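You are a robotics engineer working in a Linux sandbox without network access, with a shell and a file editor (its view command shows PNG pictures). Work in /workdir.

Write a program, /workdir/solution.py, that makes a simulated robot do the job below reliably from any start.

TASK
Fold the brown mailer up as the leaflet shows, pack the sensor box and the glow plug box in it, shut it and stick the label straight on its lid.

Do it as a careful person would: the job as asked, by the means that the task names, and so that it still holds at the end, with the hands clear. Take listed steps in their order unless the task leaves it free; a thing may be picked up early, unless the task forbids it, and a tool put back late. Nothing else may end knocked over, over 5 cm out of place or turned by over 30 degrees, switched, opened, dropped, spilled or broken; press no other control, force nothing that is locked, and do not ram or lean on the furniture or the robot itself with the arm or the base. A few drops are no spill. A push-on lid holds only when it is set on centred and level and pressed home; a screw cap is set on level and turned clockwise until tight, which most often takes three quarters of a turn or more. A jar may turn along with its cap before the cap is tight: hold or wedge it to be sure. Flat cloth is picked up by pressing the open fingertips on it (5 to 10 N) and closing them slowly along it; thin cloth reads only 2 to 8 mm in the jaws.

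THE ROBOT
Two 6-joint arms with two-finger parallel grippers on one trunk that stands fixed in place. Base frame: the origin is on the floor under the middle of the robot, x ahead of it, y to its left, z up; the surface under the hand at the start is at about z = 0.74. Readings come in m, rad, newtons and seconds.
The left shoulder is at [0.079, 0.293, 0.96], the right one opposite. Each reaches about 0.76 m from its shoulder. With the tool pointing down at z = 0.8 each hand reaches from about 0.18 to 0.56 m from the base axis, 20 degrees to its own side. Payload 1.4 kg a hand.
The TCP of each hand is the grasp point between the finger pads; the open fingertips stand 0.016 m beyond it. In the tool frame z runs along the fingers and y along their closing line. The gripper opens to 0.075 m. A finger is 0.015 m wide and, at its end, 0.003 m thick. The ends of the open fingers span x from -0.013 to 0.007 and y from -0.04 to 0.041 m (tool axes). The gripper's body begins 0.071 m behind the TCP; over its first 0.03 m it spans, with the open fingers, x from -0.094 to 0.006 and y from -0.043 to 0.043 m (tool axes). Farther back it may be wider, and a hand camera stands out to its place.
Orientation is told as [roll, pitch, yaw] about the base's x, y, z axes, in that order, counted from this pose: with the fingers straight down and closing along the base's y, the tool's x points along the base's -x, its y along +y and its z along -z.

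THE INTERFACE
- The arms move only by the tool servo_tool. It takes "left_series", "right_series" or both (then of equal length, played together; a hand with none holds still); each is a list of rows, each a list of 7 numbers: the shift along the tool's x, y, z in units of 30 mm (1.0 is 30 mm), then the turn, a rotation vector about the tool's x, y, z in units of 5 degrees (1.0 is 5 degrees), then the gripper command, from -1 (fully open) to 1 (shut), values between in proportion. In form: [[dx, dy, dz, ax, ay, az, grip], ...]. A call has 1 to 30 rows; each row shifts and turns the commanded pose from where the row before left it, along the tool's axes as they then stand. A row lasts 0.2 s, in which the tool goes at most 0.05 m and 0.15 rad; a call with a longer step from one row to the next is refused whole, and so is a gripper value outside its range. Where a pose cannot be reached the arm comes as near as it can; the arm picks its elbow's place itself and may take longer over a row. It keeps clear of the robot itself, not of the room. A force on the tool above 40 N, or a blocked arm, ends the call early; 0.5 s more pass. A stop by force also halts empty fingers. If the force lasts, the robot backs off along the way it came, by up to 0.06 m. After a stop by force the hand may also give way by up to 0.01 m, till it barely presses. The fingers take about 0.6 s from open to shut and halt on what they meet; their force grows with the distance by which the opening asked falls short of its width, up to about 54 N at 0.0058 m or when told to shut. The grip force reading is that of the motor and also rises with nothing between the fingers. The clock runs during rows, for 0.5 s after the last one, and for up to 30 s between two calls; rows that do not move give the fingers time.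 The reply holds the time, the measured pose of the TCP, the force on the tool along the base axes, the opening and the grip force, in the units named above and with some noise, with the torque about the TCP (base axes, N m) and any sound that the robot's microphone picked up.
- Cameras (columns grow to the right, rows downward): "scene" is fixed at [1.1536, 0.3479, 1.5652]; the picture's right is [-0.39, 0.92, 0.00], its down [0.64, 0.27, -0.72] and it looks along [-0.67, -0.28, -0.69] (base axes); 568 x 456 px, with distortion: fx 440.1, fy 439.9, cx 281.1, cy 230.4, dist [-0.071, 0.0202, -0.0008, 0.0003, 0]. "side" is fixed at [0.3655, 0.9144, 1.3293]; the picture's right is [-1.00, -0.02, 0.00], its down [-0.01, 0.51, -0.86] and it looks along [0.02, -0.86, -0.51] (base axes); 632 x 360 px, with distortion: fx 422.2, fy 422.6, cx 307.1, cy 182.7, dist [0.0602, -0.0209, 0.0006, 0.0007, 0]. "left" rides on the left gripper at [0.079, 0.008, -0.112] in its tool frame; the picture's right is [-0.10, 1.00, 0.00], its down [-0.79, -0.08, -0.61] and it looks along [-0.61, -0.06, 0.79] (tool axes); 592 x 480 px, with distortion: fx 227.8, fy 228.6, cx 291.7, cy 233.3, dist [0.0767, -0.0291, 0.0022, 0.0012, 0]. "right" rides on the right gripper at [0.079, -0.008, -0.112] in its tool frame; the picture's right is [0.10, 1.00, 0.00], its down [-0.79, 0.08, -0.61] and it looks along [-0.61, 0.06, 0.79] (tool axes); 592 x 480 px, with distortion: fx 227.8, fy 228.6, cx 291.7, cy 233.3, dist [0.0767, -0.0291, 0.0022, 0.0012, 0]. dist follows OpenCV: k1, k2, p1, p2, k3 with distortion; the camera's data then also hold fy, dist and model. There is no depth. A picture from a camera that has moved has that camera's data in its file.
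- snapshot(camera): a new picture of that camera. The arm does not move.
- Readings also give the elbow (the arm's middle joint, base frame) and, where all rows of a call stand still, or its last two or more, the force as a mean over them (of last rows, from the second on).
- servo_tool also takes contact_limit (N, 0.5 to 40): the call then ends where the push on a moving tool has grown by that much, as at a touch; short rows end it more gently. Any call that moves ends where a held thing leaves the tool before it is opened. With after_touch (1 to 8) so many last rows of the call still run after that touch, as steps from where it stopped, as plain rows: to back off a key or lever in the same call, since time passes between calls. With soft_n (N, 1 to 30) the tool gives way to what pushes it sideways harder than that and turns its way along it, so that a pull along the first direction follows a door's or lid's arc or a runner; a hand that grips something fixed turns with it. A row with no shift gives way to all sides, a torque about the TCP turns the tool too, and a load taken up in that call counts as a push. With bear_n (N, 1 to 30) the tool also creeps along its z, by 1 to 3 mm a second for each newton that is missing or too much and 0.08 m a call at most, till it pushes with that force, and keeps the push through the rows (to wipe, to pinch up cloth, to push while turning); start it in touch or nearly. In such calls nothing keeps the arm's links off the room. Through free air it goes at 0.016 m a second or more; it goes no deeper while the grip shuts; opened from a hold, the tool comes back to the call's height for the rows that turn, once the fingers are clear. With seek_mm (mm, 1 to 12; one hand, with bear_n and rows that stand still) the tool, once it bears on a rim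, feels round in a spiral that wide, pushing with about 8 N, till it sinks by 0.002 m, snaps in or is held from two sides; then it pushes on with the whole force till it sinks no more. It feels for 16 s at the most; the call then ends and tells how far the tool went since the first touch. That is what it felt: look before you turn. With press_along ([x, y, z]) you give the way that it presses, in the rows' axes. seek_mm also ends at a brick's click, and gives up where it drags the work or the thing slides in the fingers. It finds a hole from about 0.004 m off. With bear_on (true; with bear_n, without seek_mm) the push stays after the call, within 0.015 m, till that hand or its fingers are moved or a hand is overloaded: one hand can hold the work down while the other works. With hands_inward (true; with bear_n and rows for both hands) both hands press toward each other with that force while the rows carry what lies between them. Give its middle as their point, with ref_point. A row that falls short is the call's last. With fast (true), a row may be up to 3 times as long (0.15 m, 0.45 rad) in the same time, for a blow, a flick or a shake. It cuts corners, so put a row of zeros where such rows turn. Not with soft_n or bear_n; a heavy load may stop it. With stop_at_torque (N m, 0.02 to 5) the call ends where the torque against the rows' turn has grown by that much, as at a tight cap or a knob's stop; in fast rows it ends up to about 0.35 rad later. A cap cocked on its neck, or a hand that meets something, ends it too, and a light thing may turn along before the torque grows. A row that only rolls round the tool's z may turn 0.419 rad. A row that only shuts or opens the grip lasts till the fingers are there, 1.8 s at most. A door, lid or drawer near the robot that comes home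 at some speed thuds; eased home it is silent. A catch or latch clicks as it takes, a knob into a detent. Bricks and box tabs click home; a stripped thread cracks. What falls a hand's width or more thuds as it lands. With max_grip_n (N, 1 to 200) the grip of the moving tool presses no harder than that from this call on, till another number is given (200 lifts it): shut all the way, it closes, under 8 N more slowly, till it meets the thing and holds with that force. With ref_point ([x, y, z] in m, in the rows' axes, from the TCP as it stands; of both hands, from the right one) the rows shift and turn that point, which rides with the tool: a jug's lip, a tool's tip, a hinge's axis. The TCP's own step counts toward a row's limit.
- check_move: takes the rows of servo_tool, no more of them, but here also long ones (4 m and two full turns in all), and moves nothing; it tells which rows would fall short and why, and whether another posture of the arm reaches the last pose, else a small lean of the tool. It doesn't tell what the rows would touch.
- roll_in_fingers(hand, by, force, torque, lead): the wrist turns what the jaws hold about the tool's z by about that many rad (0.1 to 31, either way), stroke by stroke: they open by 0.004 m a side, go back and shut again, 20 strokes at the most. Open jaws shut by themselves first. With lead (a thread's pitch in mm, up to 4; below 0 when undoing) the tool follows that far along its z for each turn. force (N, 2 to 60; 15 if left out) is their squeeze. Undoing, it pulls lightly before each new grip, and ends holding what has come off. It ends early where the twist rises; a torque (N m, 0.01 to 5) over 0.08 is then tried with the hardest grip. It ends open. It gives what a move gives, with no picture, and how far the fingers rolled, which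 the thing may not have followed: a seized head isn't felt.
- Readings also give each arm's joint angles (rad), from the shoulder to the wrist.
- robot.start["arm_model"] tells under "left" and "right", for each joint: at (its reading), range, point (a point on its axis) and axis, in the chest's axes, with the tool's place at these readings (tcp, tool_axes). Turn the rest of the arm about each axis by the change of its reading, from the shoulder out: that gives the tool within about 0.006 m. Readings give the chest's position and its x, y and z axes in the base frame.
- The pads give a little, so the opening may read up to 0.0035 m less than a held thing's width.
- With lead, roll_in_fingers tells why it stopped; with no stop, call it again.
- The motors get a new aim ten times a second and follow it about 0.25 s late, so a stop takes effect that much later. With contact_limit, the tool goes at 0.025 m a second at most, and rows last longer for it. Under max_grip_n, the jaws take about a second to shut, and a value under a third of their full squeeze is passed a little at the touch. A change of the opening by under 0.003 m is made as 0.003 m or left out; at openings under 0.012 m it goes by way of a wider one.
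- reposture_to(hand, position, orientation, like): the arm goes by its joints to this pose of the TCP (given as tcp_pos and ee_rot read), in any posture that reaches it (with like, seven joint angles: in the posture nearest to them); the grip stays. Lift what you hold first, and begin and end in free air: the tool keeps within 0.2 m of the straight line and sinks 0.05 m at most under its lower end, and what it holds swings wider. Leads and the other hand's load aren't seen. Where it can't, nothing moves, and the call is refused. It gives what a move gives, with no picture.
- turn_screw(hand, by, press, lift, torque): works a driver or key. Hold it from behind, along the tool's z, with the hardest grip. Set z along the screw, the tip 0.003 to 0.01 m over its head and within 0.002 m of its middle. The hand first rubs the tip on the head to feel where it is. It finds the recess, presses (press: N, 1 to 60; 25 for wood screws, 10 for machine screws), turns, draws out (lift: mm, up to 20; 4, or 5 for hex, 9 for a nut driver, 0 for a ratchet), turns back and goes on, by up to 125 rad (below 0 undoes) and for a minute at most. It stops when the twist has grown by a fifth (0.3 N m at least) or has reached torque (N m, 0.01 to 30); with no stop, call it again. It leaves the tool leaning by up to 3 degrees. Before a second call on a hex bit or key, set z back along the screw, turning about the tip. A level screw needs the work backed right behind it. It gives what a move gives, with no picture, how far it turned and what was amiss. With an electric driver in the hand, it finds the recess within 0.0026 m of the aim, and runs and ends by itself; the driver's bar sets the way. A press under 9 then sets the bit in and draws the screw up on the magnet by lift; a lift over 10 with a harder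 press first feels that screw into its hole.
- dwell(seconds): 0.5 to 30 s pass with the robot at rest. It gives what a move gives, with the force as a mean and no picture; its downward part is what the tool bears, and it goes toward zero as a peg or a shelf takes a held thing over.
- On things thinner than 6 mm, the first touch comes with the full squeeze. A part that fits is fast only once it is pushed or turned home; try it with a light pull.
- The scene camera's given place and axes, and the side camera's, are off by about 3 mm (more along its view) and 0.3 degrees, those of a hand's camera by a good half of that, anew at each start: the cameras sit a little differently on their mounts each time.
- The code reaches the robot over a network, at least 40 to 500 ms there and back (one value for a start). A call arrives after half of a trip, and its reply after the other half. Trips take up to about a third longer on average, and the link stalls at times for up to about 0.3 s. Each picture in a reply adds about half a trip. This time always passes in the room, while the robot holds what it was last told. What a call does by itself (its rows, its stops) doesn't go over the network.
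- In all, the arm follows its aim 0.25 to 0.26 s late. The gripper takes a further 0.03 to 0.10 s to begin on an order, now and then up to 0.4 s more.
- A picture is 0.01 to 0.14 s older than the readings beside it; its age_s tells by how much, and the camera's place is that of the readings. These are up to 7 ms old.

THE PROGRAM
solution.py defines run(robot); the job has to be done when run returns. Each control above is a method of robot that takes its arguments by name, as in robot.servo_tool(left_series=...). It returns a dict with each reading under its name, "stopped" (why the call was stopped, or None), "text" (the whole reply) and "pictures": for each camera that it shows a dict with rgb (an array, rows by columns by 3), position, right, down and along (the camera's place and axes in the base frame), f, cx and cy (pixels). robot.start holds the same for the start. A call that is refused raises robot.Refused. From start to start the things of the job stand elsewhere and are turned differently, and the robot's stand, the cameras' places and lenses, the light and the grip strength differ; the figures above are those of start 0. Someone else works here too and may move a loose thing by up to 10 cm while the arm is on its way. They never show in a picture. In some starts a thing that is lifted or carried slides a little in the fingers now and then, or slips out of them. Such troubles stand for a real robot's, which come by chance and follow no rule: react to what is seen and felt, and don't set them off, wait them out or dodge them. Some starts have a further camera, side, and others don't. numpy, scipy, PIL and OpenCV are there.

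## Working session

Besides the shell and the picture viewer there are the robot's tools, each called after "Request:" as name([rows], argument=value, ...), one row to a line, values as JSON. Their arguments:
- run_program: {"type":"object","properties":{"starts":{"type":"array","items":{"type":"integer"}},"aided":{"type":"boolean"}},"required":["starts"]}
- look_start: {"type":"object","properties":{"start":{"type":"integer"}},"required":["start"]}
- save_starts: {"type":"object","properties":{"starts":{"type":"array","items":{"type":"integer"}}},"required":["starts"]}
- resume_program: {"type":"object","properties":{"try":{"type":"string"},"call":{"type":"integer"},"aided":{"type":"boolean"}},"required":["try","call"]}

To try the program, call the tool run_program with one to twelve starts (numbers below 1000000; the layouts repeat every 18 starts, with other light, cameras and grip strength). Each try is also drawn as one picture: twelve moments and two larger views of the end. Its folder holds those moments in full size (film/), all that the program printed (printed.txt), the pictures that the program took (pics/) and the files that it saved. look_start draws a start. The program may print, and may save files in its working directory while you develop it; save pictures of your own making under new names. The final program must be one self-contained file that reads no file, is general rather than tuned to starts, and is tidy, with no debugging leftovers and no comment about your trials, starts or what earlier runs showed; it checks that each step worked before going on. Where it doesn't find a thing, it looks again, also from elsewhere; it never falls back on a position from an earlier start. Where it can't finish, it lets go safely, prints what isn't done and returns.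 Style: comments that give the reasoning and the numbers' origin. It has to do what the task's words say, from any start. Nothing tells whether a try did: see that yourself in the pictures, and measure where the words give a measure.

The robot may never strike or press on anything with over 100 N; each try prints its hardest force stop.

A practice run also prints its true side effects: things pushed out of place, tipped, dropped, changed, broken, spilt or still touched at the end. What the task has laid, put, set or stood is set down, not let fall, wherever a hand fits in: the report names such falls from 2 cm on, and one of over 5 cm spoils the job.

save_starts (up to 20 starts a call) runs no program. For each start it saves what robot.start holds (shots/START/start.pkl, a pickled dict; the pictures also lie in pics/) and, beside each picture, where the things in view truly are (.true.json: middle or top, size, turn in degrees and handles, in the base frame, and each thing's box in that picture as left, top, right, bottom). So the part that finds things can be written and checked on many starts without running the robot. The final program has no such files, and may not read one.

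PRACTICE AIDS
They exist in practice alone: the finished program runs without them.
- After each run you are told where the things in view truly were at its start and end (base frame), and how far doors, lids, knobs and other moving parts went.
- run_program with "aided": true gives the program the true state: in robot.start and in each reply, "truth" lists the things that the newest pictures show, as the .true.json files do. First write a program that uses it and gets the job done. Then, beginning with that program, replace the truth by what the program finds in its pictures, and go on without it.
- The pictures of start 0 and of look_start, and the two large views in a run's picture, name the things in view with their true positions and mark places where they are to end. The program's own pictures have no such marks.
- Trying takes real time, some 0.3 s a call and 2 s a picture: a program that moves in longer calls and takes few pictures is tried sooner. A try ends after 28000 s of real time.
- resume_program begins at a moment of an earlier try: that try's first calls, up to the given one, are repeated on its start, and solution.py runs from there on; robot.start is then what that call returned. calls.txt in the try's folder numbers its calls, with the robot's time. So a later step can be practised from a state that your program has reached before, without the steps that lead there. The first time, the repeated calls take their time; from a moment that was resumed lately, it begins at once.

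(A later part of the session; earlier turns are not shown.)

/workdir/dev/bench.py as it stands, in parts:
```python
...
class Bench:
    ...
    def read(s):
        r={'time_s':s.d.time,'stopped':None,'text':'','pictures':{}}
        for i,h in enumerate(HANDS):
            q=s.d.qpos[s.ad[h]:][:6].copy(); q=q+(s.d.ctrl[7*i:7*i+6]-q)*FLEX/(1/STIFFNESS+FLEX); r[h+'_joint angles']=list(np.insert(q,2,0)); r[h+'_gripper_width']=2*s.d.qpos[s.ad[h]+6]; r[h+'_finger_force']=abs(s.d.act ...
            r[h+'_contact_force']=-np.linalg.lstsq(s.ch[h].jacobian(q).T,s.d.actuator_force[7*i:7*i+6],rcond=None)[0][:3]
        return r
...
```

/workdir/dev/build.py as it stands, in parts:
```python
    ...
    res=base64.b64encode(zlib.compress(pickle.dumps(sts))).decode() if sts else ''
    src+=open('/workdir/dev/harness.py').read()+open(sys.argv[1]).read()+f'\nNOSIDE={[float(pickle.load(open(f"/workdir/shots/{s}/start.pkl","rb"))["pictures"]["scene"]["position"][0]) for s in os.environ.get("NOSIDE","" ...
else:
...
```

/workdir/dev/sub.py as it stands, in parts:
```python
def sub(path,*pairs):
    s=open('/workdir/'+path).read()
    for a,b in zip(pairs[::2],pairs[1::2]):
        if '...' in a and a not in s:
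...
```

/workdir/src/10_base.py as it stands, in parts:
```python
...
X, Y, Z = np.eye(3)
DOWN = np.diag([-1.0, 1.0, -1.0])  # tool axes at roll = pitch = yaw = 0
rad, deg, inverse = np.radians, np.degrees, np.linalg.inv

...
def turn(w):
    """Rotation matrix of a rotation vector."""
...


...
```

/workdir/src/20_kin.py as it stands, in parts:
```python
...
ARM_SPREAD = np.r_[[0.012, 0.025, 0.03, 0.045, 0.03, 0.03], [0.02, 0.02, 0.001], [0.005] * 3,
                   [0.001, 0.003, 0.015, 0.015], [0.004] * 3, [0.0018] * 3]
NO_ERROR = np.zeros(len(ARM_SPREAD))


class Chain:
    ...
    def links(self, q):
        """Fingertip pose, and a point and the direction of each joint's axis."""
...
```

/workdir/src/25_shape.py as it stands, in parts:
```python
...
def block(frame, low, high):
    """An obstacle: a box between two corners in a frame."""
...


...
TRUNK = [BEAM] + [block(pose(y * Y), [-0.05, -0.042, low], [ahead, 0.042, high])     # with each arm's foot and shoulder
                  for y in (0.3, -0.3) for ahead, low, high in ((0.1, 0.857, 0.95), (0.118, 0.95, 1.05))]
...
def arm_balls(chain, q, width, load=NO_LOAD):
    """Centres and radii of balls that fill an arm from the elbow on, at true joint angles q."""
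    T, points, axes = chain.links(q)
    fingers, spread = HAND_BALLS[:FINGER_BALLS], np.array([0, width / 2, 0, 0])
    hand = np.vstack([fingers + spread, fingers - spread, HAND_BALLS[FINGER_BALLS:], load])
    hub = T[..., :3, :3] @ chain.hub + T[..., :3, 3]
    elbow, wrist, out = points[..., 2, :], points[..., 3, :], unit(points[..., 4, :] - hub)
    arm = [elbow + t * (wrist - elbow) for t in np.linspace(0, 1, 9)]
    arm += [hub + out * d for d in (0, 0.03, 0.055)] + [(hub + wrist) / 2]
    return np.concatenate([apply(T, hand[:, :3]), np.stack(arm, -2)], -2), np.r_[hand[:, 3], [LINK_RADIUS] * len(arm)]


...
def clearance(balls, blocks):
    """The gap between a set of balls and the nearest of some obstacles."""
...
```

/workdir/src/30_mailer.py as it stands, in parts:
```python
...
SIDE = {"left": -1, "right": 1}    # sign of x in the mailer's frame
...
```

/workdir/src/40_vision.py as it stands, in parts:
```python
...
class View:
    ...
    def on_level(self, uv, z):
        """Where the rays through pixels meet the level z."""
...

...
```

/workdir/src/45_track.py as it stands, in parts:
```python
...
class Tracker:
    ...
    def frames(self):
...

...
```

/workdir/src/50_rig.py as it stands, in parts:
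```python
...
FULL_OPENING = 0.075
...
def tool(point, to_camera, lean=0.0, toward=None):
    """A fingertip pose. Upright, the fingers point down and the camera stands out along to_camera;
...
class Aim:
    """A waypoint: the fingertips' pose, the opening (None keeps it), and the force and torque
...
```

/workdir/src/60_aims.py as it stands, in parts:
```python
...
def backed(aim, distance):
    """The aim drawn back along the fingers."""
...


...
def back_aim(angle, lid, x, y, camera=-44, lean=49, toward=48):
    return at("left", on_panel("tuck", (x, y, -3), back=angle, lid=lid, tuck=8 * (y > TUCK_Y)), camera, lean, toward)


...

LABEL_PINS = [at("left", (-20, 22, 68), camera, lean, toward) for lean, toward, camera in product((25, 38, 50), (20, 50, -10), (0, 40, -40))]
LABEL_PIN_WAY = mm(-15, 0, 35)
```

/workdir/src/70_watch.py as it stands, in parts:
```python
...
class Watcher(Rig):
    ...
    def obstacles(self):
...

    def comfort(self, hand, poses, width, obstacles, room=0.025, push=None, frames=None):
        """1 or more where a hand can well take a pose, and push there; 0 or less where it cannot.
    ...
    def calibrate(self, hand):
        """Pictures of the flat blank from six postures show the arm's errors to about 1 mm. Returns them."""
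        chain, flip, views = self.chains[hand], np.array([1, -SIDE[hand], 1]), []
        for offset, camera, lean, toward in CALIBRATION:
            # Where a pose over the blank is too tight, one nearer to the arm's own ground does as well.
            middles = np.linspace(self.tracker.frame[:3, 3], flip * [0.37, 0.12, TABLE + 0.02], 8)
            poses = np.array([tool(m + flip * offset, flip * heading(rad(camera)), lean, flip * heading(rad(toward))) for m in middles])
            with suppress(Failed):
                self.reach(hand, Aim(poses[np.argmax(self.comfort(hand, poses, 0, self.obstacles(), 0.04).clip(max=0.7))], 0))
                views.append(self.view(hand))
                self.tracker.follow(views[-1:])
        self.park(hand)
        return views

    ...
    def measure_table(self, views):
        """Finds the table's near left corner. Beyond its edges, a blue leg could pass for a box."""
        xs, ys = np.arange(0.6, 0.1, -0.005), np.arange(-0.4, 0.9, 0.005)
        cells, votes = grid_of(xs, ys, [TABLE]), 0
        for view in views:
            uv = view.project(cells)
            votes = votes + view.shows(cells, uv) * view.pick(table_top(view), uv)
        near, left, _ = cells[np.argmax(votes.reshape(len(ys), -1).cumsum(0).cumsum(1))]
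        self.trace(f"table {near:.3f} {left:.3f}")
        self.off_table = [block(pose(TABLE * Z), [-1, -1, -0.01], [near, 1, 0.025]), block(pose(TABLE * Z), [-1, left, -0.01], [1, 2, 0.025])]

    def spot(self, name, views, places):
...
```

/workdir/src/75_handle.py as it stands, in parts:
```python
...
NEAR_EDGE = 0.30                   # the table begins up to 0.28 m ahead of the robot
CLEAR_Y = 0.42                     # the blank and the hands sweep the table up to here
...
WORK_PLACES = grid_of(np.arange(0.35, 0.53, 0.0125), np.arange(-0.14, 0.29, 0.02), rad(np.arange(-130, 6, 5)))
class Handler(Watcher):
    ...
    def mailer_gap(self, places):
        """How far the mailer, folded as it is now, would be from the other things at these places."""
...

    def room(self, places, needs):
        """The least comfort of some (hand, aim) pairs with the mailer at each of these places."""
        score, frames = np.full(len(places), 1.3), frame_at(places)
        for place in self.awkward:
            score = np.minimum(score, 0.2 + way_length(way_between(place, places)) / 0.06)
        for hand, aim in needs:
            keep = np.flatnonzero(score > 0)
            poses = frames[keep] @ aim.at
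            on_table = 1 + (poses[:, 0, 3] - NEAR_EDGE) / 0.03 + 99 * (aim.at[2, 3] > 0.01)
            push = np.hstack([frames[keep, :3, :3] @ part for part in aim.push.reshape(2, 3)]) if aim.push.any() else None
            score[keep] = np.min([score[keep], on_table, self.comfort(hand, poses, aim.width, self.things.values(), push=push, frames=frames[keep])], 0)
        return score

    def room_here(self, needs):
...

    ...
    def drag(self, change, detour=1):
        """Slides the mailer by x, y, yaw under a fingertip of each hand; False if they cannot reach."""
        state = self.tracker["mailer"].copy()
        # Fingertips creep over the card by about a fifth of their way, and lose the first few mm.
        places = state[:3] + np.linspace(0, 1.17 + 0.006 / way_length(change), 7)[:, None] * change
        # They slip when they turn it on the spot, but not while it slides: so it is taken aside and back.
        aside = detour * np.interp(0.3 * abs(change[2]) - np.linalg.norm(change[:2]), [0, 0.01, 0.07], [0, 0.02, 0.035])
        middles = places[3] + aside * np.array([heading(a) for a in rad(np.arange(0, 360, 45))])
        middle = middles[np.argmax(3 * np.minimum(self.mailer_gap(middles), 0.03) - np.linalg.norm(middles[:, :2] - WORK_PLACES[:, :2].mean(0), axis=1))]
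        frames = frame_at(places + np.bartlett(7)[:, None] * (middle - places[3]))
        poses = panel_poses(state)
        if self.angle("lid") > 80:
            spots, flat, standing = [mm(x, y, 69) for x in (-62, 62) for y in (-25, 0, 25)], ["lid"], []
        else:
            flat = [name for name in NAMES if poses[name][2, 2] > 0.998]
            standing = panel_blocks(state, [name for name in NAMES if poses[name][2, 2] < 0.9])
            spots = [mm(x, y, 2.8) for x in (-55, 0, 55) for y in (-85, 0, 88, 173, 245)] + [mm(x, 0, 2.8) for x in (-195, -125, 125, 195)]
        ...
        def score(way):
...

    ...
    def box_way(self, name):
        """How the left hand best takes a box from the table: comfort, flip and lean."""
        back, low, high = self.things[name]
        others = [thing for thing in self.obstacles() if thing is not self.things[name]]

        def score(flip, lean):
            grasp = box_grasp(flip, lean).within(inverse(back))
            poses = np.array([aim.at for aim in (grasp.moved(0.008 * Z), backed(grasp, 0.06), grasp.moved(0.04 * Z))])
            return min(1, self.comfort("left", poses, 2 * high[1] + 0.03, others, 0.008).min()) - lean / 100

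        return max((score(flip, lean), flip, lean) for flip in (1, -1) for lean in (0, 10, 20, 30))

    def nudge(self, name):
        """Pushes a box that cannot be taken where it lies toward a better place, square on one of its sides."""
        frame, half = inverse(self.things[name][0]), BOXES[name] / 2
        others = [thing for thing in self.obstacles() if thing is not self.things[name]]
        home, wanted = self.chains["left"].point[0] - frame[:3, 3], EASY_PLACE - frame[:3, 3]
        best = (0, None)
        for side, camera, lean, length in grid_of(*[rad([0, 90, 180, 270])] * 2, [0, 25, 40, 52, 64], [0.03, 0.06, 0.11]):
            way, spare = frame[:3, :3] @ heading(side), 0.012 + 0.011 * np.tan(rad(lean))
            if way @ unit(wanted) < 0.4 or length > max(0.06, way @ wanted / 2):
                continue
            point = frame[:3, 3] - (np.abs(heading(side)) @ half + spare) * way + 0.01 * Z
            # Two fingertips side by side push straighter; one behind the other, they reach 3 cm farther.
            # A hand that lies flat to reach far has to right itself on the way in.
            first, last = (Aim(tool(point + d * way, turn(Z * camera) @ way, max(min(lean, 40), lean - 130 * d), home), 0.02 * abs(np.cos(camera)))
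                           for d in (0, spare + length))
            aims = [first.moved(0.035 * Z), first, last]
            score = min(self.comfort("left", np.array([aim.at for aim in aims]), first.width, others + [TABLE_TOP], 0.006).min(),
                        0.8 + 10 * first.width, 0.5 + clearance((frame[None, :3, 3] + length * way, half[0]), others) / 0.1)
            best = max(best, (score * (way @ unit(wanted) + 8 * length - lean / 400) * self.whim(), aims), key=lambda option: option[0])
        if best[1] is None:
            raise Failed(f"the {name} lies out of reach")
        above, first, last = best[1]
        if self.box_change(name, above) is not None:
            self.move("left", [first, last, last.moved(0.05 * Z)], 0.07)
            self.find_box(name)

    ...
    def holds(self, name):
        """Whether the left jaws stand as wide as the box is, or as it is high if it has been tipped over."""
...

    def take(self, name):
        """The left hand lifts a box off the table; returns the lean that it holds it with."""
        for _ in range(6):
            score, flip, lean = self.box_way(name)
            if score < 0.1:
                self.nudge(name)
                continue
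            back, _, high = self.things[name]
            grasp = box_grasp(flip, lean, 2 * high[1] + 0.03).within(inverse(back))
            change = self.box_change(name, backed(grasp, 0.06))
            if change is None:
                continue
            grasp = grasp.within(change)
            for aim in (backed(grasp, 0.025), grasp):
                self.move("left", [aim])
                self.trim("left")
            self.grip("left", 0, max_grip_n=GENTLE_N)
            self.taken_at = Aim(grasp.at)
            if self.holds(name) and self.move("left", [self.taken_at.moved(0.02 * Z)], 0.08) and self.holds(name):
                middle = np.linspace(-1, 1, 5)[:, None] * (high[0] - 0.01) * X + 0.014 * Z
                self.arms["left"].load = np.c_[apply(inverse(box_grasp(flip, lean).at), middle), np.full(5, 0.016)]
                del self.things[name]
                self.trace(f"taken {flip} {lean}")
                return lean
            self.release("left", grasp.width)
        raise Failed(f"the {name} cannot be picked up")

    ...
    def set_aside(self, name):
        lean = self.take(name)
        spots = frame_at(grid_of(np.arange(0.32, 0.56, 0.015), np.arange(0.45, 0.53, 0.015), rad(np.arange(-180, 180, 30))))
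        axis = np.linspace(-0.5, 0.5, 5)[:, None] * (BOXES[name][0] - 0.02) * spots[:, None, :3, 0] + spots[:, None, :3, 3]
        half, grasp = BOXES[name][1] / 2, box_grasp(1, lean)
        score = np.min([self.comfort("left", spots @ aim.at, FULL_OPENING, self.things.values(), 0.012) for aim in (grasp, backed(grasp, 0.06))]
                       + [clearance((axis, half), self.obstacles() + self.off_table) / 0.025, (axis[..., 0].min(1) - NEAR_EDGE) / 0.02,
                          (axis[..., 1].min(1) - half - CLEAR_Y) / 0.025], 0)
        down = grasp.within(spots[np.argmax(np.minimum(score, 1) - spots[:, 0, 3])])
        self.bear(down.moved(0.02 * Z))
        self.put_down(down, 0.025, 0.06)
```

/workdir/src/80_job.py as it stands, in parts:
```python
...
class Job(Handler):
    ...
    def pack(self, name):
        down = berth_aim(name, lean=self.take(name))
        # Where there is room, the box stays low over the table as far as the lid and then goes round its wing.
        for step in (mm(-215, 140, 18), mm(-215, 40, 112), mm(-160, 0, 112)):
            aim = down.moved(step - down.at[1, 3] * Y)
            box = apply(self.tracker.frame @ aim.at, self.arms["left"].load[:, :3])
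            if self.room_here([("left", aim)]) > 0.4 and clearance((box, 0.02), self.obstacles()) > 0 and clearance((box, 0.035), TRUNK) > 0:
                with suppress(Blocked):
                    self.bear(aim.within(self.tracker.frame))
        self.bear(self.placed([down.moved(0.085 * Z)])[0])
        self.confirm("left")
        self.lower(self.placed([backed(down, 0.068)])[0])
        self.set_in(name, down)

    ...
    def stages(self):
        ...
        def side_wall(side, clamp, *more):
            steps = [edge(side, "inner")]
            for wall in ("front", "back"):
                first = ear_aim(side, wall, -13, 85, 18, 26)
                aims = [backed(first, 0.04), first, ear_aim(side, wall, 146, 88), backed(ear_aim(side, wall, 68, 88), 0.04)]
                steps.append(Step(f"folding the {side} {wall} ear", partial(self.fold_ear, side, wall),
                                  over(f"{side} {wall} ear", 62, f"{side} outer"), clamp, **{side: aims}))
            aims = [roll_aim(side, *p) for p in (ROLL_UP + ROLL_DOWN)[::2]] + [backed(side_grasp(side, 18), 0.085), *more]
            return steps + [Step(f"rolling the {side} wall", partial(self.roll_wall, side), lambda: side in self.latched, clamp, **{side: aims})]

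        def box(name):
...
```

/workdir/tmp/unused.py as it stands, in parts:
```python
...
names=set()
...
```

```bash
cd /workdir && grep -n -w -E 'NO_ERROR|DOWN|on_level' dev/*.py | cut -c1-100 | head; cat > tmp/e.py <<'E'
import sys; sys.path.insert(0,'/workdir/dev')
from sub import sub
s=open('/workdir/src/10_base.py').read()
doc='''"""Folds the brown mailer, packs the two boxes in it, shuts it and sticks the label on its lid.

The mailer is modelled as panels joined by creases. Fitting that model's outline to the pictures
gives its place and the angle of every crease, and at the same time the errors of the arms and
cameras. All hand paths are written in the mailer's frame; before each of the leaflet's steps the
mailer is slid to where both arms have room for it.

Card springs back, so each fold is bent past square and held there. After every step the mailer is
looked at again, and the first step that the pictures show undone is done next: that also mends
what has sprung open, slipped out of the hand or been moved by someone else.

Lengths are in metres and angles in radians, except for crease angles and the tables of hand
poses, which are in degrees and millimetres.
"""

'''
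open('/workdir/src/10_base.py','w').write(doc+s.replace('DOWN = np.diag([-1.0, 1.0, -1.0])  # tool axes at roll = pitch = yaw = 0\n',''))
sub('src/20_kin.py','NO_ERROR = np.zeros(len(ARM_SPREAD))\n','')
sub('src/25_shape.py','    T, points, axes = chain.links(q)\n    fingers','    T, points, _ = chain.links(q)\n    fingers')
sub('src/40_vision.py','    def on_level(...    def holds(','')
sub('src/60_aims.py','camera, lean, toward) for lean, toward, camera in product','camera, lean, toward)\n              for lean, toward, camera in product')
sub('src/70_watch.py','[near, 1, 0.025]), block(','[near, 1, 0.025]),\n                          block(',
    'chain, flip, views = self.chains[hand], np.array([1, -SIDE[hand], 1]), []','flip, views = np.array([1, -SIDE[hand], 1]), []')
sub('src/75_handle.py','''            score[keep] = np.min([score[keep], on_table, self.comfort(hand, poses, aim.width, self.things.values(), push=push, frames=frames[keep])], 0)''',
'''            comfort = self.comfort(hand, poses, aim.width, self.things.values(), push=push, frames=frames[keep])
            score[keep] = np.min([score[keep], on_table, comfort], 0)''',
'''        middle = middles[np.argmax(3 * np.minimum(self.mailer_gap(middles), 0.03) - np.linalg.norm(middles[:, :2] - WORK_PLACES[:, :2].mean(0), axis=1))]''',
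'''        outlying = np.linalg.norm(middles[:, :2] - WORK_PLACES[:, :2].mean(0), axis=1)
        middle = middles[np.argmax(3 * np.minimum(self.mailer_gap(middles), 0.03) - outlying)]''',
'''            first, last = (Aim(tool(point + d * way, turn(Z * camera) @ way, max(min(lean, 40), lean - 130 * d), home), 0.02 * abs(np.cos(camera)))
                           for d in (0, spare + length))''',
'''            first, last = (Aim(tool(point + d * way, turn(Z * camera) @ way, max(min(lean, 40), lean - 130 * d), home),
                               0.02 * abs(np.cos(camera))) for d in (0, spare + length))''',
'''        back, low, high = self.things[name]
        others =''','''        back, _, high = self.things[name]
        others =''',
'''        score = np.min([self.comfort("left", spots @ aim.at, FULL_OPENING, self.things.values(), 0.012) for aim in (grasp, backed(grasp, 0.06))]...        down = grasp''',
'''        scores = [self.comfort("left", spots @ aim.at, FULL_OPENING, self.things.values(), 0.012) for aim in (grasp, backed(grasp, 0.06))]
        scores += [clearance((axis, half), self.obstacles() + self.off_table) / 0.025, (axis[..., 0].min(1) - NEAR_EDGE) / 0.02,
                   (axis[..., 1].min(1) - half - CLEAR_Y) / 0.025]
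''','np.minimum(score, 1) - spots[:, 0, 3]','np.min(scores, 0).clip(max=1) - spots[:, 0, 3]')
sub('src/80_job.py','''            if self.room_here([("left", aim)]) > 0.4 and clearance((box, 0.02), self.obstacles()) > 0 and clearance((box, 0.035), TRUNK) > 0:''',
'''            spare = min(clearance((box, 0.02), self.obstacles()), clearance((box, 0.035), TRUNK))
            if spare > 0 and self.room_here([("left", aim)]) > 0.4:''',
'''partial(self.roll_wall, side), lambda: side in self.latched, clamp, **{side: aims})]''','''partial(self.roll_wall, side), lambda: side in self.latched,
                                 clamp, **{side: aims})]''')
E
cat dev/sub.py; python3 tmp/e.py && git diff --stat 2>/dev/null; diff -r bak/src085 src | grep -c '^[<>]'; sed -n '/def set_aside/,$p' src/75_handle.py; python3 dev/build.py final && python3 tmp/unused.py; cat tmp/all.sh
```

```text
dev/base0.py:4:DOWN=np.diag([-1.,1,-1])
dev/base0.py:5:def rot(r): return Rot.from_euler('xyz',r).as_matrix()@DOWN
dev/base0.py:6:def rpy(R): return Rot.from_matrix(R@DOWN).as_euler('xyz')
dev/e1.py:7:        g.go(o,[0.3,-sg*0.40,0.95],DOWN)
dev/kin.py:3:DOWN=np.diag([-1.,1,-1])
def sub(path,*pairs):
    s=open('/workdir/'+path).read()
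    for a,b in zip(pairs[::2],pairs[1::2]):
        if '...' in a and a not in s:
            p,q=a.split('...'); assert s.count(p)==1,(s.count(p),p); i=s.index(p); j=s.index(q,i+len(p)); s=s[:i]+b+s[j:]   # up to, not including, q
        else: assert s.count(a)==1,(s.count(a),a); s=s.replace(a,b)
    open('/workdir/'+path,'w').write(s)
58
    def set_aside(self, name):
        lean = self.take(name)
        spots = frame_at(grid_of(np.arange(0.32, 0.56, 0.015), np.arange(0.45, 0.53, 0.015), rad(np.arange(-180, 180, 30))))
        axis = np.linspace(-0.5, 0.5, 5)[:, None] * (BOXES[name][0] - 0.02) * spots[:, None, :3, 0] + spots[:, None, :3, 3]
        half, grasp = BOXES[name][1] / 2, box_grasp(1, lean)
        scores = [self.comfort("left", spots @ aim.at, FULL_OPENING, self.things.values(), 0.012) for aim in (grasp, backed(grasp, 0.06))]
        scores += [clearance((axis, half), self.obstacles() + self.off_table) / 0.025, (axis[..., 0].min(1) - NEAR_EDGE) / 0.02,
                   (axis[..., 1].min(1) - half - CLEAR_Y) / 0.025]
        down = grasp.within(spots[np.argmax(np.min(scores, 0).clip(max=1) - spots[:, 0, 3])])
        self.bear(down.moved(0.02 * Z))
        self.put_down(down, 0.025, 0.06)
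['__getitem__', 'run']
[]
cd /workdir; (python3 dev/flow.py 0 1 2 3 4 5 6 7 8 > tmp/o1.txt 2>&1 & python3 dev/flow.py 9 10 11 12 13 14 15 16 17 > tmp/o2.txt 2>&1; wait); cat tmp/o1.txt tmp/o2.txt | cut -c1-500
```

```bash
cd /workdir && OMP_NUM_THREADS=1 sh tmp/all.sh | cut -c1-230; python3 dev/build.py final && wc solution.py
```

```text
0 492 calls 851s cpu 49  z20 taken -1 30 z45 |lffe 387 0 -30 r1.30 |lffe 387 0 -30 r1.30 |llife 475 -20 -75 r1.30 |frbe 450 0 -105 r1.30 |pgpb 375 20 -55 r1.30 z23 z117 z118 z118 z59 taken -1 10 z27 z171 z121 z121 z60 |bt 400 120 
1 488 calls 839s cpu 44  taken -1 10 z45 z20 |ltfe 387 20 -30 r1.30 |llife 500 20 -70 r1.30 |frfe 500 120 -110 r1.30 |pgpb 437 120 -40 r1.30 |pgpb 437 120 -40 r1.30 z23 z117 z118 z118 z59 z27 z146 z121 z121 z61 |bt 400 120 -85 r0.
2 492 calls 850s cpu 48  taken 1 10 z45 z20 |lffe 387 0 -30 r1.30 |llife 475 -20 -75 r1.30 |frbe 462 60 -105 r1.30 |pgpb 412 80 -45 r1.30 z48 z117 z118 z118 z59 z27 z146 z121 z121 z61 |bt 400 120 -85 r0.98 |sl 387 60 -105 r1.30 |l
3 506 calls 888s cpu 59  z20 |lffe 400 40 -30 r1.30 |rfw 400 100 -40 |llife 475 80 -70 r1.30 |frfe 500 120 -110 r1.30 |rrw 412 200 -105 r0.77 |pgpb 387 140 -40 r1.30 |pgpb 387 140 -40 r1.30 z23 z117 z217 z217 z59 taken 1 30 z28 z2
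4 493 calls 844s cpu 41  z45 z20 |lffe 400 40 -30 r1.30 |lrife 500 20 -70 r1.30 |frbe 425 140 -100 r1.16 |pgpb 400 100 -45 r1.30 z48 z117 z217 z118 z59 z27 z146 z121 z121 z61 |bt 400 120 -85 r0.98 |sl 387 60 -105 r1.30 |llsol 412 
5 482 calls 841s cpu 41  z45 |lffe 387 0 -30 r1.30 |llife 475 -20 -75 r1.30 |frbe 462 80 -105 r1.29 |pgpb 412 80 -45 r1.30 z48 z117 z118 z118 z59 z27 z146 z121 z121 z61 |bt 400 120 -85 r0.98 |sl 387 60 -105 r1.30 |llsol 412 40 -65
6 552 calls 974s cpu 60  z20 draw[609. 397. draw[536. 388. z20 |lffe 400 20 -30 r1.30 |lffe 400 20 -30 r1.30 |rfw 400 80 -35 r1.30 |lrife 475 80 -70 r1.30 |frfe 500 120 -110 r1.30 |rrw 450 140 -110 r1.26 |pgpb 437 120 -40 r1.30 |p
7 533 calls 955s cpu 58  z20 z20 |lffe 387 120 -30 r1.30 |lffe 387 120 -30 r1.30 |rbw 350 40 -15 r0.58 |rfw 362 120 -25 r1.30 |lrife 350 140 -45 r1.30 |llife 475 100 -70 r1.14 |frfe 500 200 -110 r1.30 |rrw 437 160 -110 r0.84 |pgpb
8 508 calls 893s cpu 53  z20 z20 |lffe 375 -20 -25 r1.08 |lffe 375 -20 -25 r1.08 |llife 475 -20 -75 r1.30 |llife 475 -20 -75 r1.30 |frbe 462 60 -105 r1.30 |pgpb 412 80 -45 r1.30 z23 z117 z118 z118 z59 taken -1 10 z27 z171 z121 z12
9 489 calls 857s cpu 56  z45 z20 |lffe 387 20 -30 r1.30 |lffe 387 20 -30 r1.30 |lffe 387 20 -30 r1.30 |llife 487 60 -70 r1.30 |frfe 500 100 -110 r1.30 |pgpb 412 80 -45 r1.30 z48 z117 z119 z118 z59 z27 z146 z121 z121 z61 |bt 400 12
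10 500 calls 883s cpu 57  z20 z21 |lffe 387 0 -30 r1.30 |lffe 387 0 -30 r1.30 |llife 475 -20 -75 r1.30 |frbe 450 0 -105 r1.30 |pgpb 375 20 -55 r1.30 z23 z117 z118 z118 z59 taken -1 10 z27 z171 z121 z121 z60 |bt 400 120 -85 r0.98 |
11 494 calls 864s cpu 55  z45 |lffe 412 40 -30 r1.30 GAP-1 |lffe 412 40 -30 r1.30 GAP-0 |lffe 412 40 -30 r1.30 |lrife 500 20 -70 r1.30 |frbe 425 160 -100 r1.12 |pgpb 425 120 -40 r1.30 taken -1 10 z49 z117 z142 z118 z58 z27 z146 z1
12 505 calls 880s cpu 63  taken -1 30 z20 z20 |lffe 400 20 -30 r1.30 |lffe 400 20 -30 r1.30 |lffe 400 20 -30 r1.30 |llife 487 60 -70 r1.30 |frfe 500 120 -110 r1.30 |pgpb 437 120 -40 r1.30 |pgpb 437 120 -40 r1.30 z23 z117 z118 z118
13 505 calls 878s cpu 55  z20 taken -1 30 z20 |lffe 387 0 -30 r1.30 |lffe 387 0 -30 r1.30 |llife 475 -20 -75 r1.30 |frfe 500 80 -110 r1.30 |pgpb 412 80 -45 r1.30 |pgpb 412 80 -45 r1.30 z23 z117 z118 z118 z59 taken -1 10 z27 z146 z
14 552 calls 960s cpu 51  z20 z46 |lffe 387 40 -35 r1.18 |lffe 387 40 -35 r1.18 |rfw 400 120 -40 |lrife 450 120 -80 r1.03 |flbe 450 80 -70 r1.30 |frfe 500 160 -110 r1.30 |rrw 412 200 -105 r0.62 |rrw 412 200 -105 r0.62 |pgpb 387 14
15 516 calls 905s cpu 53  z20 taken 1 20 z20 |lffe 387 20 -35 r1.18 |lffe 387 20 -35 r1.18 |llife 500 20 -70 r1.30 |frfe 512 120 -115 r1.30 |rrw 475 120 -115 r1.23 |pgpb 412 80 -45 r1.30 |pgpb 412 80 -45 r1.30 z23 z117 z118 z118 z
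16 494 calls 851s cpu 38  z20 taken -1 20 z45 |ltfe 387 0 -30 r1.30 |llife 475 -20 -75 r1.30 |frbe 462 80 -105 r1.29 |pgpb 412 80 -45 r1.30 z23 z117 z118 z118 z59 taken -1 10 z27 z171 z121 z121 z60 |bt 400 120 -85 r0.98 |sl 387 60
17 497 calls 862s cpu 44  z20 z46 |lffe 387 0 -30 r1.30 |llife 475 -20 -75 r1.30 |frbe 462 80 -105 r1.29 |pgpb 412 80 -45 r1.30 z23 z117 z118 z118 z59 taken -1 10 z27 z171 z121 z121 z60 |bt 400 120 -85 r0.98 |sl 387 60 -105 r1.30 
  2643  17380 139766 solution.py
```

```bash
cd /workdir && grep -c -E 'FAIL|TROUBLE' tmp/o1.txt tmp/o2.txt; cp -r src bak/src086; cp solution.py bak/final086.py; tail -18 solution.py
```

```text
tmp/o1.txt:0
tmp/o2.txt:0
                    self.park_both()
                self.tracker.loosen(0.005, 7)
            self.review()


def run(robot):
    job = Job(robot)
    stages = job.stages()
    try:
        job.survey()
        job.work(stages)
    except (Failed, robot.Refused) as trouble:
        print(f"Stopping: {trouble}.")
        print("Not done: " + "; ".join(step.what for step in job.pending(stages) if not step.eases) + ".")
    finally:
        with suppress(robot.Refused):
            job.withdraw()
            job.park_both()
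```

Request:
run_program(starts=[200,201,202,203,204,205,206,207,208,209,210,211], aided=false)

```text
start 200: the program ran to its end; ended at 1206 s after 904 calls; force stops 0; side effects: none; picture: runs/086_start200/film.png
truly, at the start (base frame, m): brown mailer middle [0.432, -0.097, 0.741], turned -69.0 degrees; sensor box middle [0.385, 0.259, 0.75], turned -134.0 degrees; brown mailer inside top [0.436, -0.096, 0.743], turned -69.0 degrees; glow plug box middle [0.503, 0.13, 0.749], turned -135.0 degrees; label middle [0.332, -0.433, 0.815], turned -103.0 degrees; brown mailer left inner wall middle [0.362, 0.09, 0.741], turned to 0.0 degrees (shut 90.0, open 0.0); brown mailer right front ear middle [0.392, -0.234, 0.741], turned to -0.0 degrees (shut 90.0, open 0.0); brown mailer front wall middle [0.351, -0.128, 0.741], turned to 0.0 degrees (shut 90.0, open 0.0); brown mailer left wall top middle [0.375, 0.056, 0.741], turned to 0.0 degrees (shut 90.0, open 0.0); brown mailer left outer wall middle [0.388, 0.022, 0.741], turned to -0.0 degrees (shut 90.0, open 0.0); brown mailer left front ear middle [0.312, -0.021, 0.741], turned to -0.0 degrees (shut 90.0, open 0.0); brown mailer right outer wall middle [0.477, -0.216, 0.741], turned to -0.0 degrees (shut 90.0, open 0.0); brown mailer right wall top middle [0.49, -0.251, 0.741], turned to 0.0 degrees (shut 90.0, open 0.0); brown mailer left back ear middle [0.473, 0.04, 0.741], turned to 0.0 degrees (shut 90.0, open 0.0); brown mailer right inner wall middle [0.503, -0.285, 0.741], turned to 0.0 degrees (shut 90.0, open 0.0); label feeder middle [0.374, -0.443, 0.777], turned -103.0 degrees
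truly, at the end (base frame, m): brown mailer middle [0.375, 0.014, 0.741], turned -55.0 degrees; label middle [0.387, -0.001, 0.808], turned -55.0 degrees; label feeder middle [0.374, -0.443, 0.777], turned -103.0 degrees; brown mailer left wall top middle [0.323, 0.088, 0.809], turned to 80.3 degrees (shut 90.0, open 0.0); brown mailer left outer wall middle [0.321, 0.091, 0.775], turned to 89.7 degrees (shut 90.0, open 0.0); brown mailer left inner wall middle [0.325, 0.085, 0.777], turned to 99.0 degrees (shut 90.0, open 0.0); brown mailer left lid wing middle [0.33, 0.081, 0.782], turned to 95.0 degrees (shut 90.0, open 0.0); brown mailer right front ear middle [0.402, -0.077, 0.774], turned to 89.5 degrees (shut 90.0, open 0.0); brown mailer right wall top middle [0.427, -0.059, 0.809], turned to 84.7 degrees (shut 90.0, open 0.0); brown mailer right outer wall middle [0.428, -0.062, 0.775], turned to 89.6 degrees (shut 90.0, open 0.0); brown mailer right inner wall middle [0.424, -0.056, 0.776], turned to 94.6 degrees (shut 90.0, open 0.0); brown mailer right lid wing middle [0.422, -0.05, 0.781], turned to 94.2 degrees (shut 90.0, open 0.0); brown mailer front wall middle [0.33, -0.017, 0.775], turned to 89.3 degrees (shut 90.0, open 0.0); brown mailer lid middle [0.375, 0.015, 0.806], turned to 91.4 degrees (shut 90.0, open 0.0); brown mailer tuck flap middle [0.333, -0.015, 0.774], turned to 88.2 degrees (shut 90.0, open 0.0); brown mailer back wall middle [0.418, 0.045, 0.775], turned to 91.1 degrees (shut 90.0, open 0.0)
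truly, parts that move: brown mailer left inner wall turns from 90 (shut) to 0 (open) degrees: 0 at the start, -0.1 to 103.7 on the way, 99 at the end; brown mailer right front ear turns from 90 (shut) to 0 (open) degrees: -0 at the start, -46.4 to 148.7 on the way, 89.5 at the end; brown mailer front wall turns from 90 (shut) to 0 (open) degrees: 0 at the start, 0 to 151.5 on the way, 89.3 at the end; brown mailer left wall top turns from 90 (shut) to 0 (open) degrees: 0 at the start, -0.3 to 89.6 on the way, 80.3 at the end; brown mailer left outer wall turns from 90 (shut) to 0 (open) degrees: -0 at the start, -0.1 to 90.4 on the way, 89.7 at the end; brown mailer left front ear turns from 90 (shut) to 0 (open) degrees: -0 at the start, -46.4 to 145.2 on the way, 89.5 at the end; brown mailer right outer wall turns from 90 (shut) to 0 (open) degrees: -0 at the start, -0.1 to 90.4 on the way, 89.6 at the end; brown mailer right wall top turns from 90 (shut) to 0 (open) degrees: 0 at the start, -0.2 to 98.2 on the way, 84.7 at the end

start 201: the program ran to its end; ended at 1461 s after 1084 calls; force stops 0; side effects: none; picture: runs/086_start201/film.png
truly, at the start (base frame, m): brown mailer middle [0.439, 0.108, 0.741], turned -64.0 degrees; sensor box middle [0.507, 0.553, 0.75], turned 140.0 degrees; brown mailer inside top [0.443, 0.11, 0.743], turned -64.0 degrees; glow plug box middle [0.398, 0.463, 0.749], turned 75.0 degrees; label middle [0.38, -0.268, 0.815], turned -92.0 degrees; brown mailer front wall middle [0.361, 0.07, 0.741], turned to 0.0 degrees (shut 90.0, open 0.0); brown mailer right front ear middle [0.411, -0.032, 0.741], turned to -0.0 degrees (shut 90.0, open 0.0); brown mailer left front ear middle [0.312, 0.173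, 0.741], turned to -0.0 degrees (shut 90.0, open 0.0); brown mailer right outer wall middle [0.495, -0.006, 0.741], turned to -0.0 degrees (shut 90.0, open 0.0); brown mailer right wall top middle [0.511, -0.039, 0.741], turned to 0.0 degrees (shut 90.0, open 0.0); brown mailer right inner wall middle [0.527, -0.072, 0.741], turned to 0.0 degrees (shut 90.0, open 0.0); label feeder middle [0.423, -0.269, 0.777], turned -92.0 degrees; brown mailer left outer wall middle [0.384, 0.222, 0.741], turned to -0.0 degrees (shut 90.0, open 0.0); brown mailer left wall top middle [0.367, 0.256, 0.741], turned to 0.0 degrees (shut 90.0, open 0.0); brown mailer back wall middle [0.518, 0.147, 0.741], turned to -0.0 degrees (shut 90.0, open 0.0); brown mailer right back ear middle [0.566, 0.043, 0.741], turned to 0.0 degrees (shut 90.0, open 0.0)
truly, at the end (base frame, m): brown mailer middle [0.385, 0.015, 0.741], turned -79.0 degrees; label middle [0.39, -0.002, 0.808], turned -78.0 degrees; label feeder middle [0.423, -0.27, 0.777], turned -92.0 degrees; brown mailer left wall top middle [0.367, 0.103, 0.809], turned to 83.7 degrees (shut 90.0, open 0.0); brown mailer left outer wall middle [0.367, 0.106, 0.775], turned to 89.6 degrees (shut 90.0, open 0.0); brown mailer left inner wall middle [0.368, 0.099, 0.776], turned to 95.7 degrees (shut 90.0, open 0.0); brown mailer left lid wing middle [0.371, 0.093, 0.782], turned to 96.6 degrees (shut 90.0, open 0.0); brown mailer right wall top middle [0.403, -0.074, 0.809], turned to 83.8 degrees (shut 90.0, open 0.0); brown mailer right outer wall middle [0.404, -0.077, 0.775], turned to 89.6 degrees (shut 90.0, open 0.0); brown mailer right inner wall middle [0.402, -0.07, 0.776], turned to 95.5 degrees (shut 90.0, open 0.0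); brown mailer right lid wing middle [0.402, -0.062, 0.782], turned to 97.4 degrees (shut 90.0, open 0.0); brown mailer lid middle [0.386, 0.015, 0.806], turned to 91.5 degrees (shut 90.0, open 0.0); brown mailer front wall middle [0.332, 0.004, 0.775], turned to 89.3 degrees (shut 90.0, open 0.0); brown mailer tuck flap middle [0.335, 0.005, 0.774], turned to 88.1 degrees (shut 90.0, open 0.0); brown mailer back wall middle [0.438, 0.025, 0.775], turned to 91.1 degrees (shut 90.0, open 0.0)
truly, parts that move: brown mailer front wall turns from 90 (shut) to 0 (open) degrees: 0 at the start, 0 to 146.6 on the way, 89.3 at the end; brown mailer right front ear turns from 90 (shut) to 0 (open) degrees: -0 at the start, -27.9 to 145.7 on the way, 89.5 at the end; brown mailer left front ear turns from 90 (shut) to 0 (open) degrees: -0 at the start, -27.9 to 142.7 on the way, 89.5 at the end; brown mailer right outer wall turns from 90 (shut) to 0 (open) degrees: -0 at the start, -0.1 to 90.4 on the way, 89.6 at the end; brown mailer right wall top turns from 90 (shut) to 0 (open) degrees: 0 at the start, -0.3 to 98.2 on the way, 83.8 at the end; brown mailer right inner wall turns from 90 (shut) to 0 (open) degrees: 0 at the start, 0 to 98.3 on the way, 95.5 at the end; brown mailer left outer wall turns from 90 (shut) to 0 (open) degrees: -0 at the start, -0.1 to 90.4 on the way, 89.6 at the end; brown mailer left wall top turns from 90 (shut) to 0 (open) degrees: 0 at the start, -1.2 to 97.8 on the way, 83.7 at the end

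start 202: the program ran to its end; ended at 1126 s after 948 calls; force stops 0; side effects: none; picture: runs/086_start202/film.png
truly, at the start (base frame, m): brown mailer middle [0.407, 0.008, 0.741], turned -65.0 degrees; sensor box middle [0.34, 0.43, 0.75], turned -40.0 degrees; brown mailer inside top [0.41, 0.01, 0.743], turned -65.0 degrees; glow plug box middle [0.443, 0.277, 0.749], turned -174.0 degrees; label middle [0.366, -0.357, 0.815], turned -97.0 degrees; brown mailer left inner wall middle [0.323, 0.19, 0.741], turned to 0.0 degrees (shut 90.0, open 0.0); brown mailer right front ear middle [0.376, -0.131, 0.741], turned to -0.0 degrees (shut 90.0, open 0.0); brown mailer front wall middle [0.327, -0.029, 0.741], turned to 0.0 degrees (shut 90.0, open 0.0); brown mailer left wall top middle [0.338, 0.157, 0.741], turned to 0.0 degrees (shut 90.0, open 0.0); brown mailer left outer wall middle [0.353, 0.123, 0.741], turned to -0.0 degrees (shut 90.0, open 0.0); brown mailer right outer wall middle [0.46, -0.107, 0.741], turned to -0.0 degrees (shut 90.0, open 0.0); brown mailer left back ear middle [0.437, 0.148, 0.741], turned to 0.0 degrees (shut 90.0, open 0.0); brown mailer right wall top middle [0.475, -0.141, 0.741], turned to 0.0 degrees (shut 90.0, open 0.0); brown mailer left front ear middle [0.281, 0.075, 0.741], turned to -0.0 degrees (shut 90.0, open 0.0); brown mailer right inner wall middle [0.491, -0.174, 0.741], turned to 0.0 degrees (shut 90.0, open 0.0); brown mailer left lid wing middle [0.519, 0.178, 0.741], turned to 0.0 degrees (shut 90.0, open 0.0)
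truly, at the end (base frame, m): brown mailer middle [0.355, 0.038, 0.741], turned -46.0 degrees; label middle [0.37, 0.025, 0.808], turned -47.0 degrees; label feeder middle [0.409, -0.362, 0.777], turned -97.0 degrees; brown mailer left wall top middle [0.292, 0.103, 0.809], turned to 81.6 degrees (shut 90.0, open 0.0); brown mailer left outer wall middle [0.29, 0.105, 0.775], turned to 89.6 degrees (shut 90.0, open 0.0); brown mailer left lid wing middle [0.301, 0.097, 0.782], turned to 95.1 degrees (shut 90.0, open 0.0); brown mailer left inner wall middle [0.295, 0.1, 0.777], turned to 97.7 degrees (shut 90.0, open 0.0); brown mailer back wall middle [0.393, 0.075, 0.775], turned to 91.1 degrees (shut 90.0, open 0.0); brown mailer lid middle [0.355, 0.038, 0.806], turned to 91.5 degrees (shut 90.0, open 0.0); brown mailer right front ear middle [0.396, -0.048, 0.774], turned to 89.5 degrees (shut 90.0, open 0.0); brown mailer right wall top middle [0.418, -0.027, 0.809], turned to 83.8 degrees (shut 90.0, open 0.0); brown mailer right outer wall middle [0.42, -0.029, 0.775], turned to 89.6 degrees (shut 90.0, open 0.0); brown mailer right inner wall middle [0.415, -0.024, 0.776], turned to 95.5 degrees (shut 90.0, open 0.0); brown mailer right lid wing middle [0.412, -0.018, 0.782], turned to 95.0 degrees (shut 90.0, open 0.0); brown mailer front wall middle [0.316, 0.0, 0.775], turned to 89.3 degrees (shut 90.0, open 0.0); brown mailer tuck flap middle [0.318, 0.002, 0.774], turned to 88.2 degrees (shut 90.0, open 0.0)
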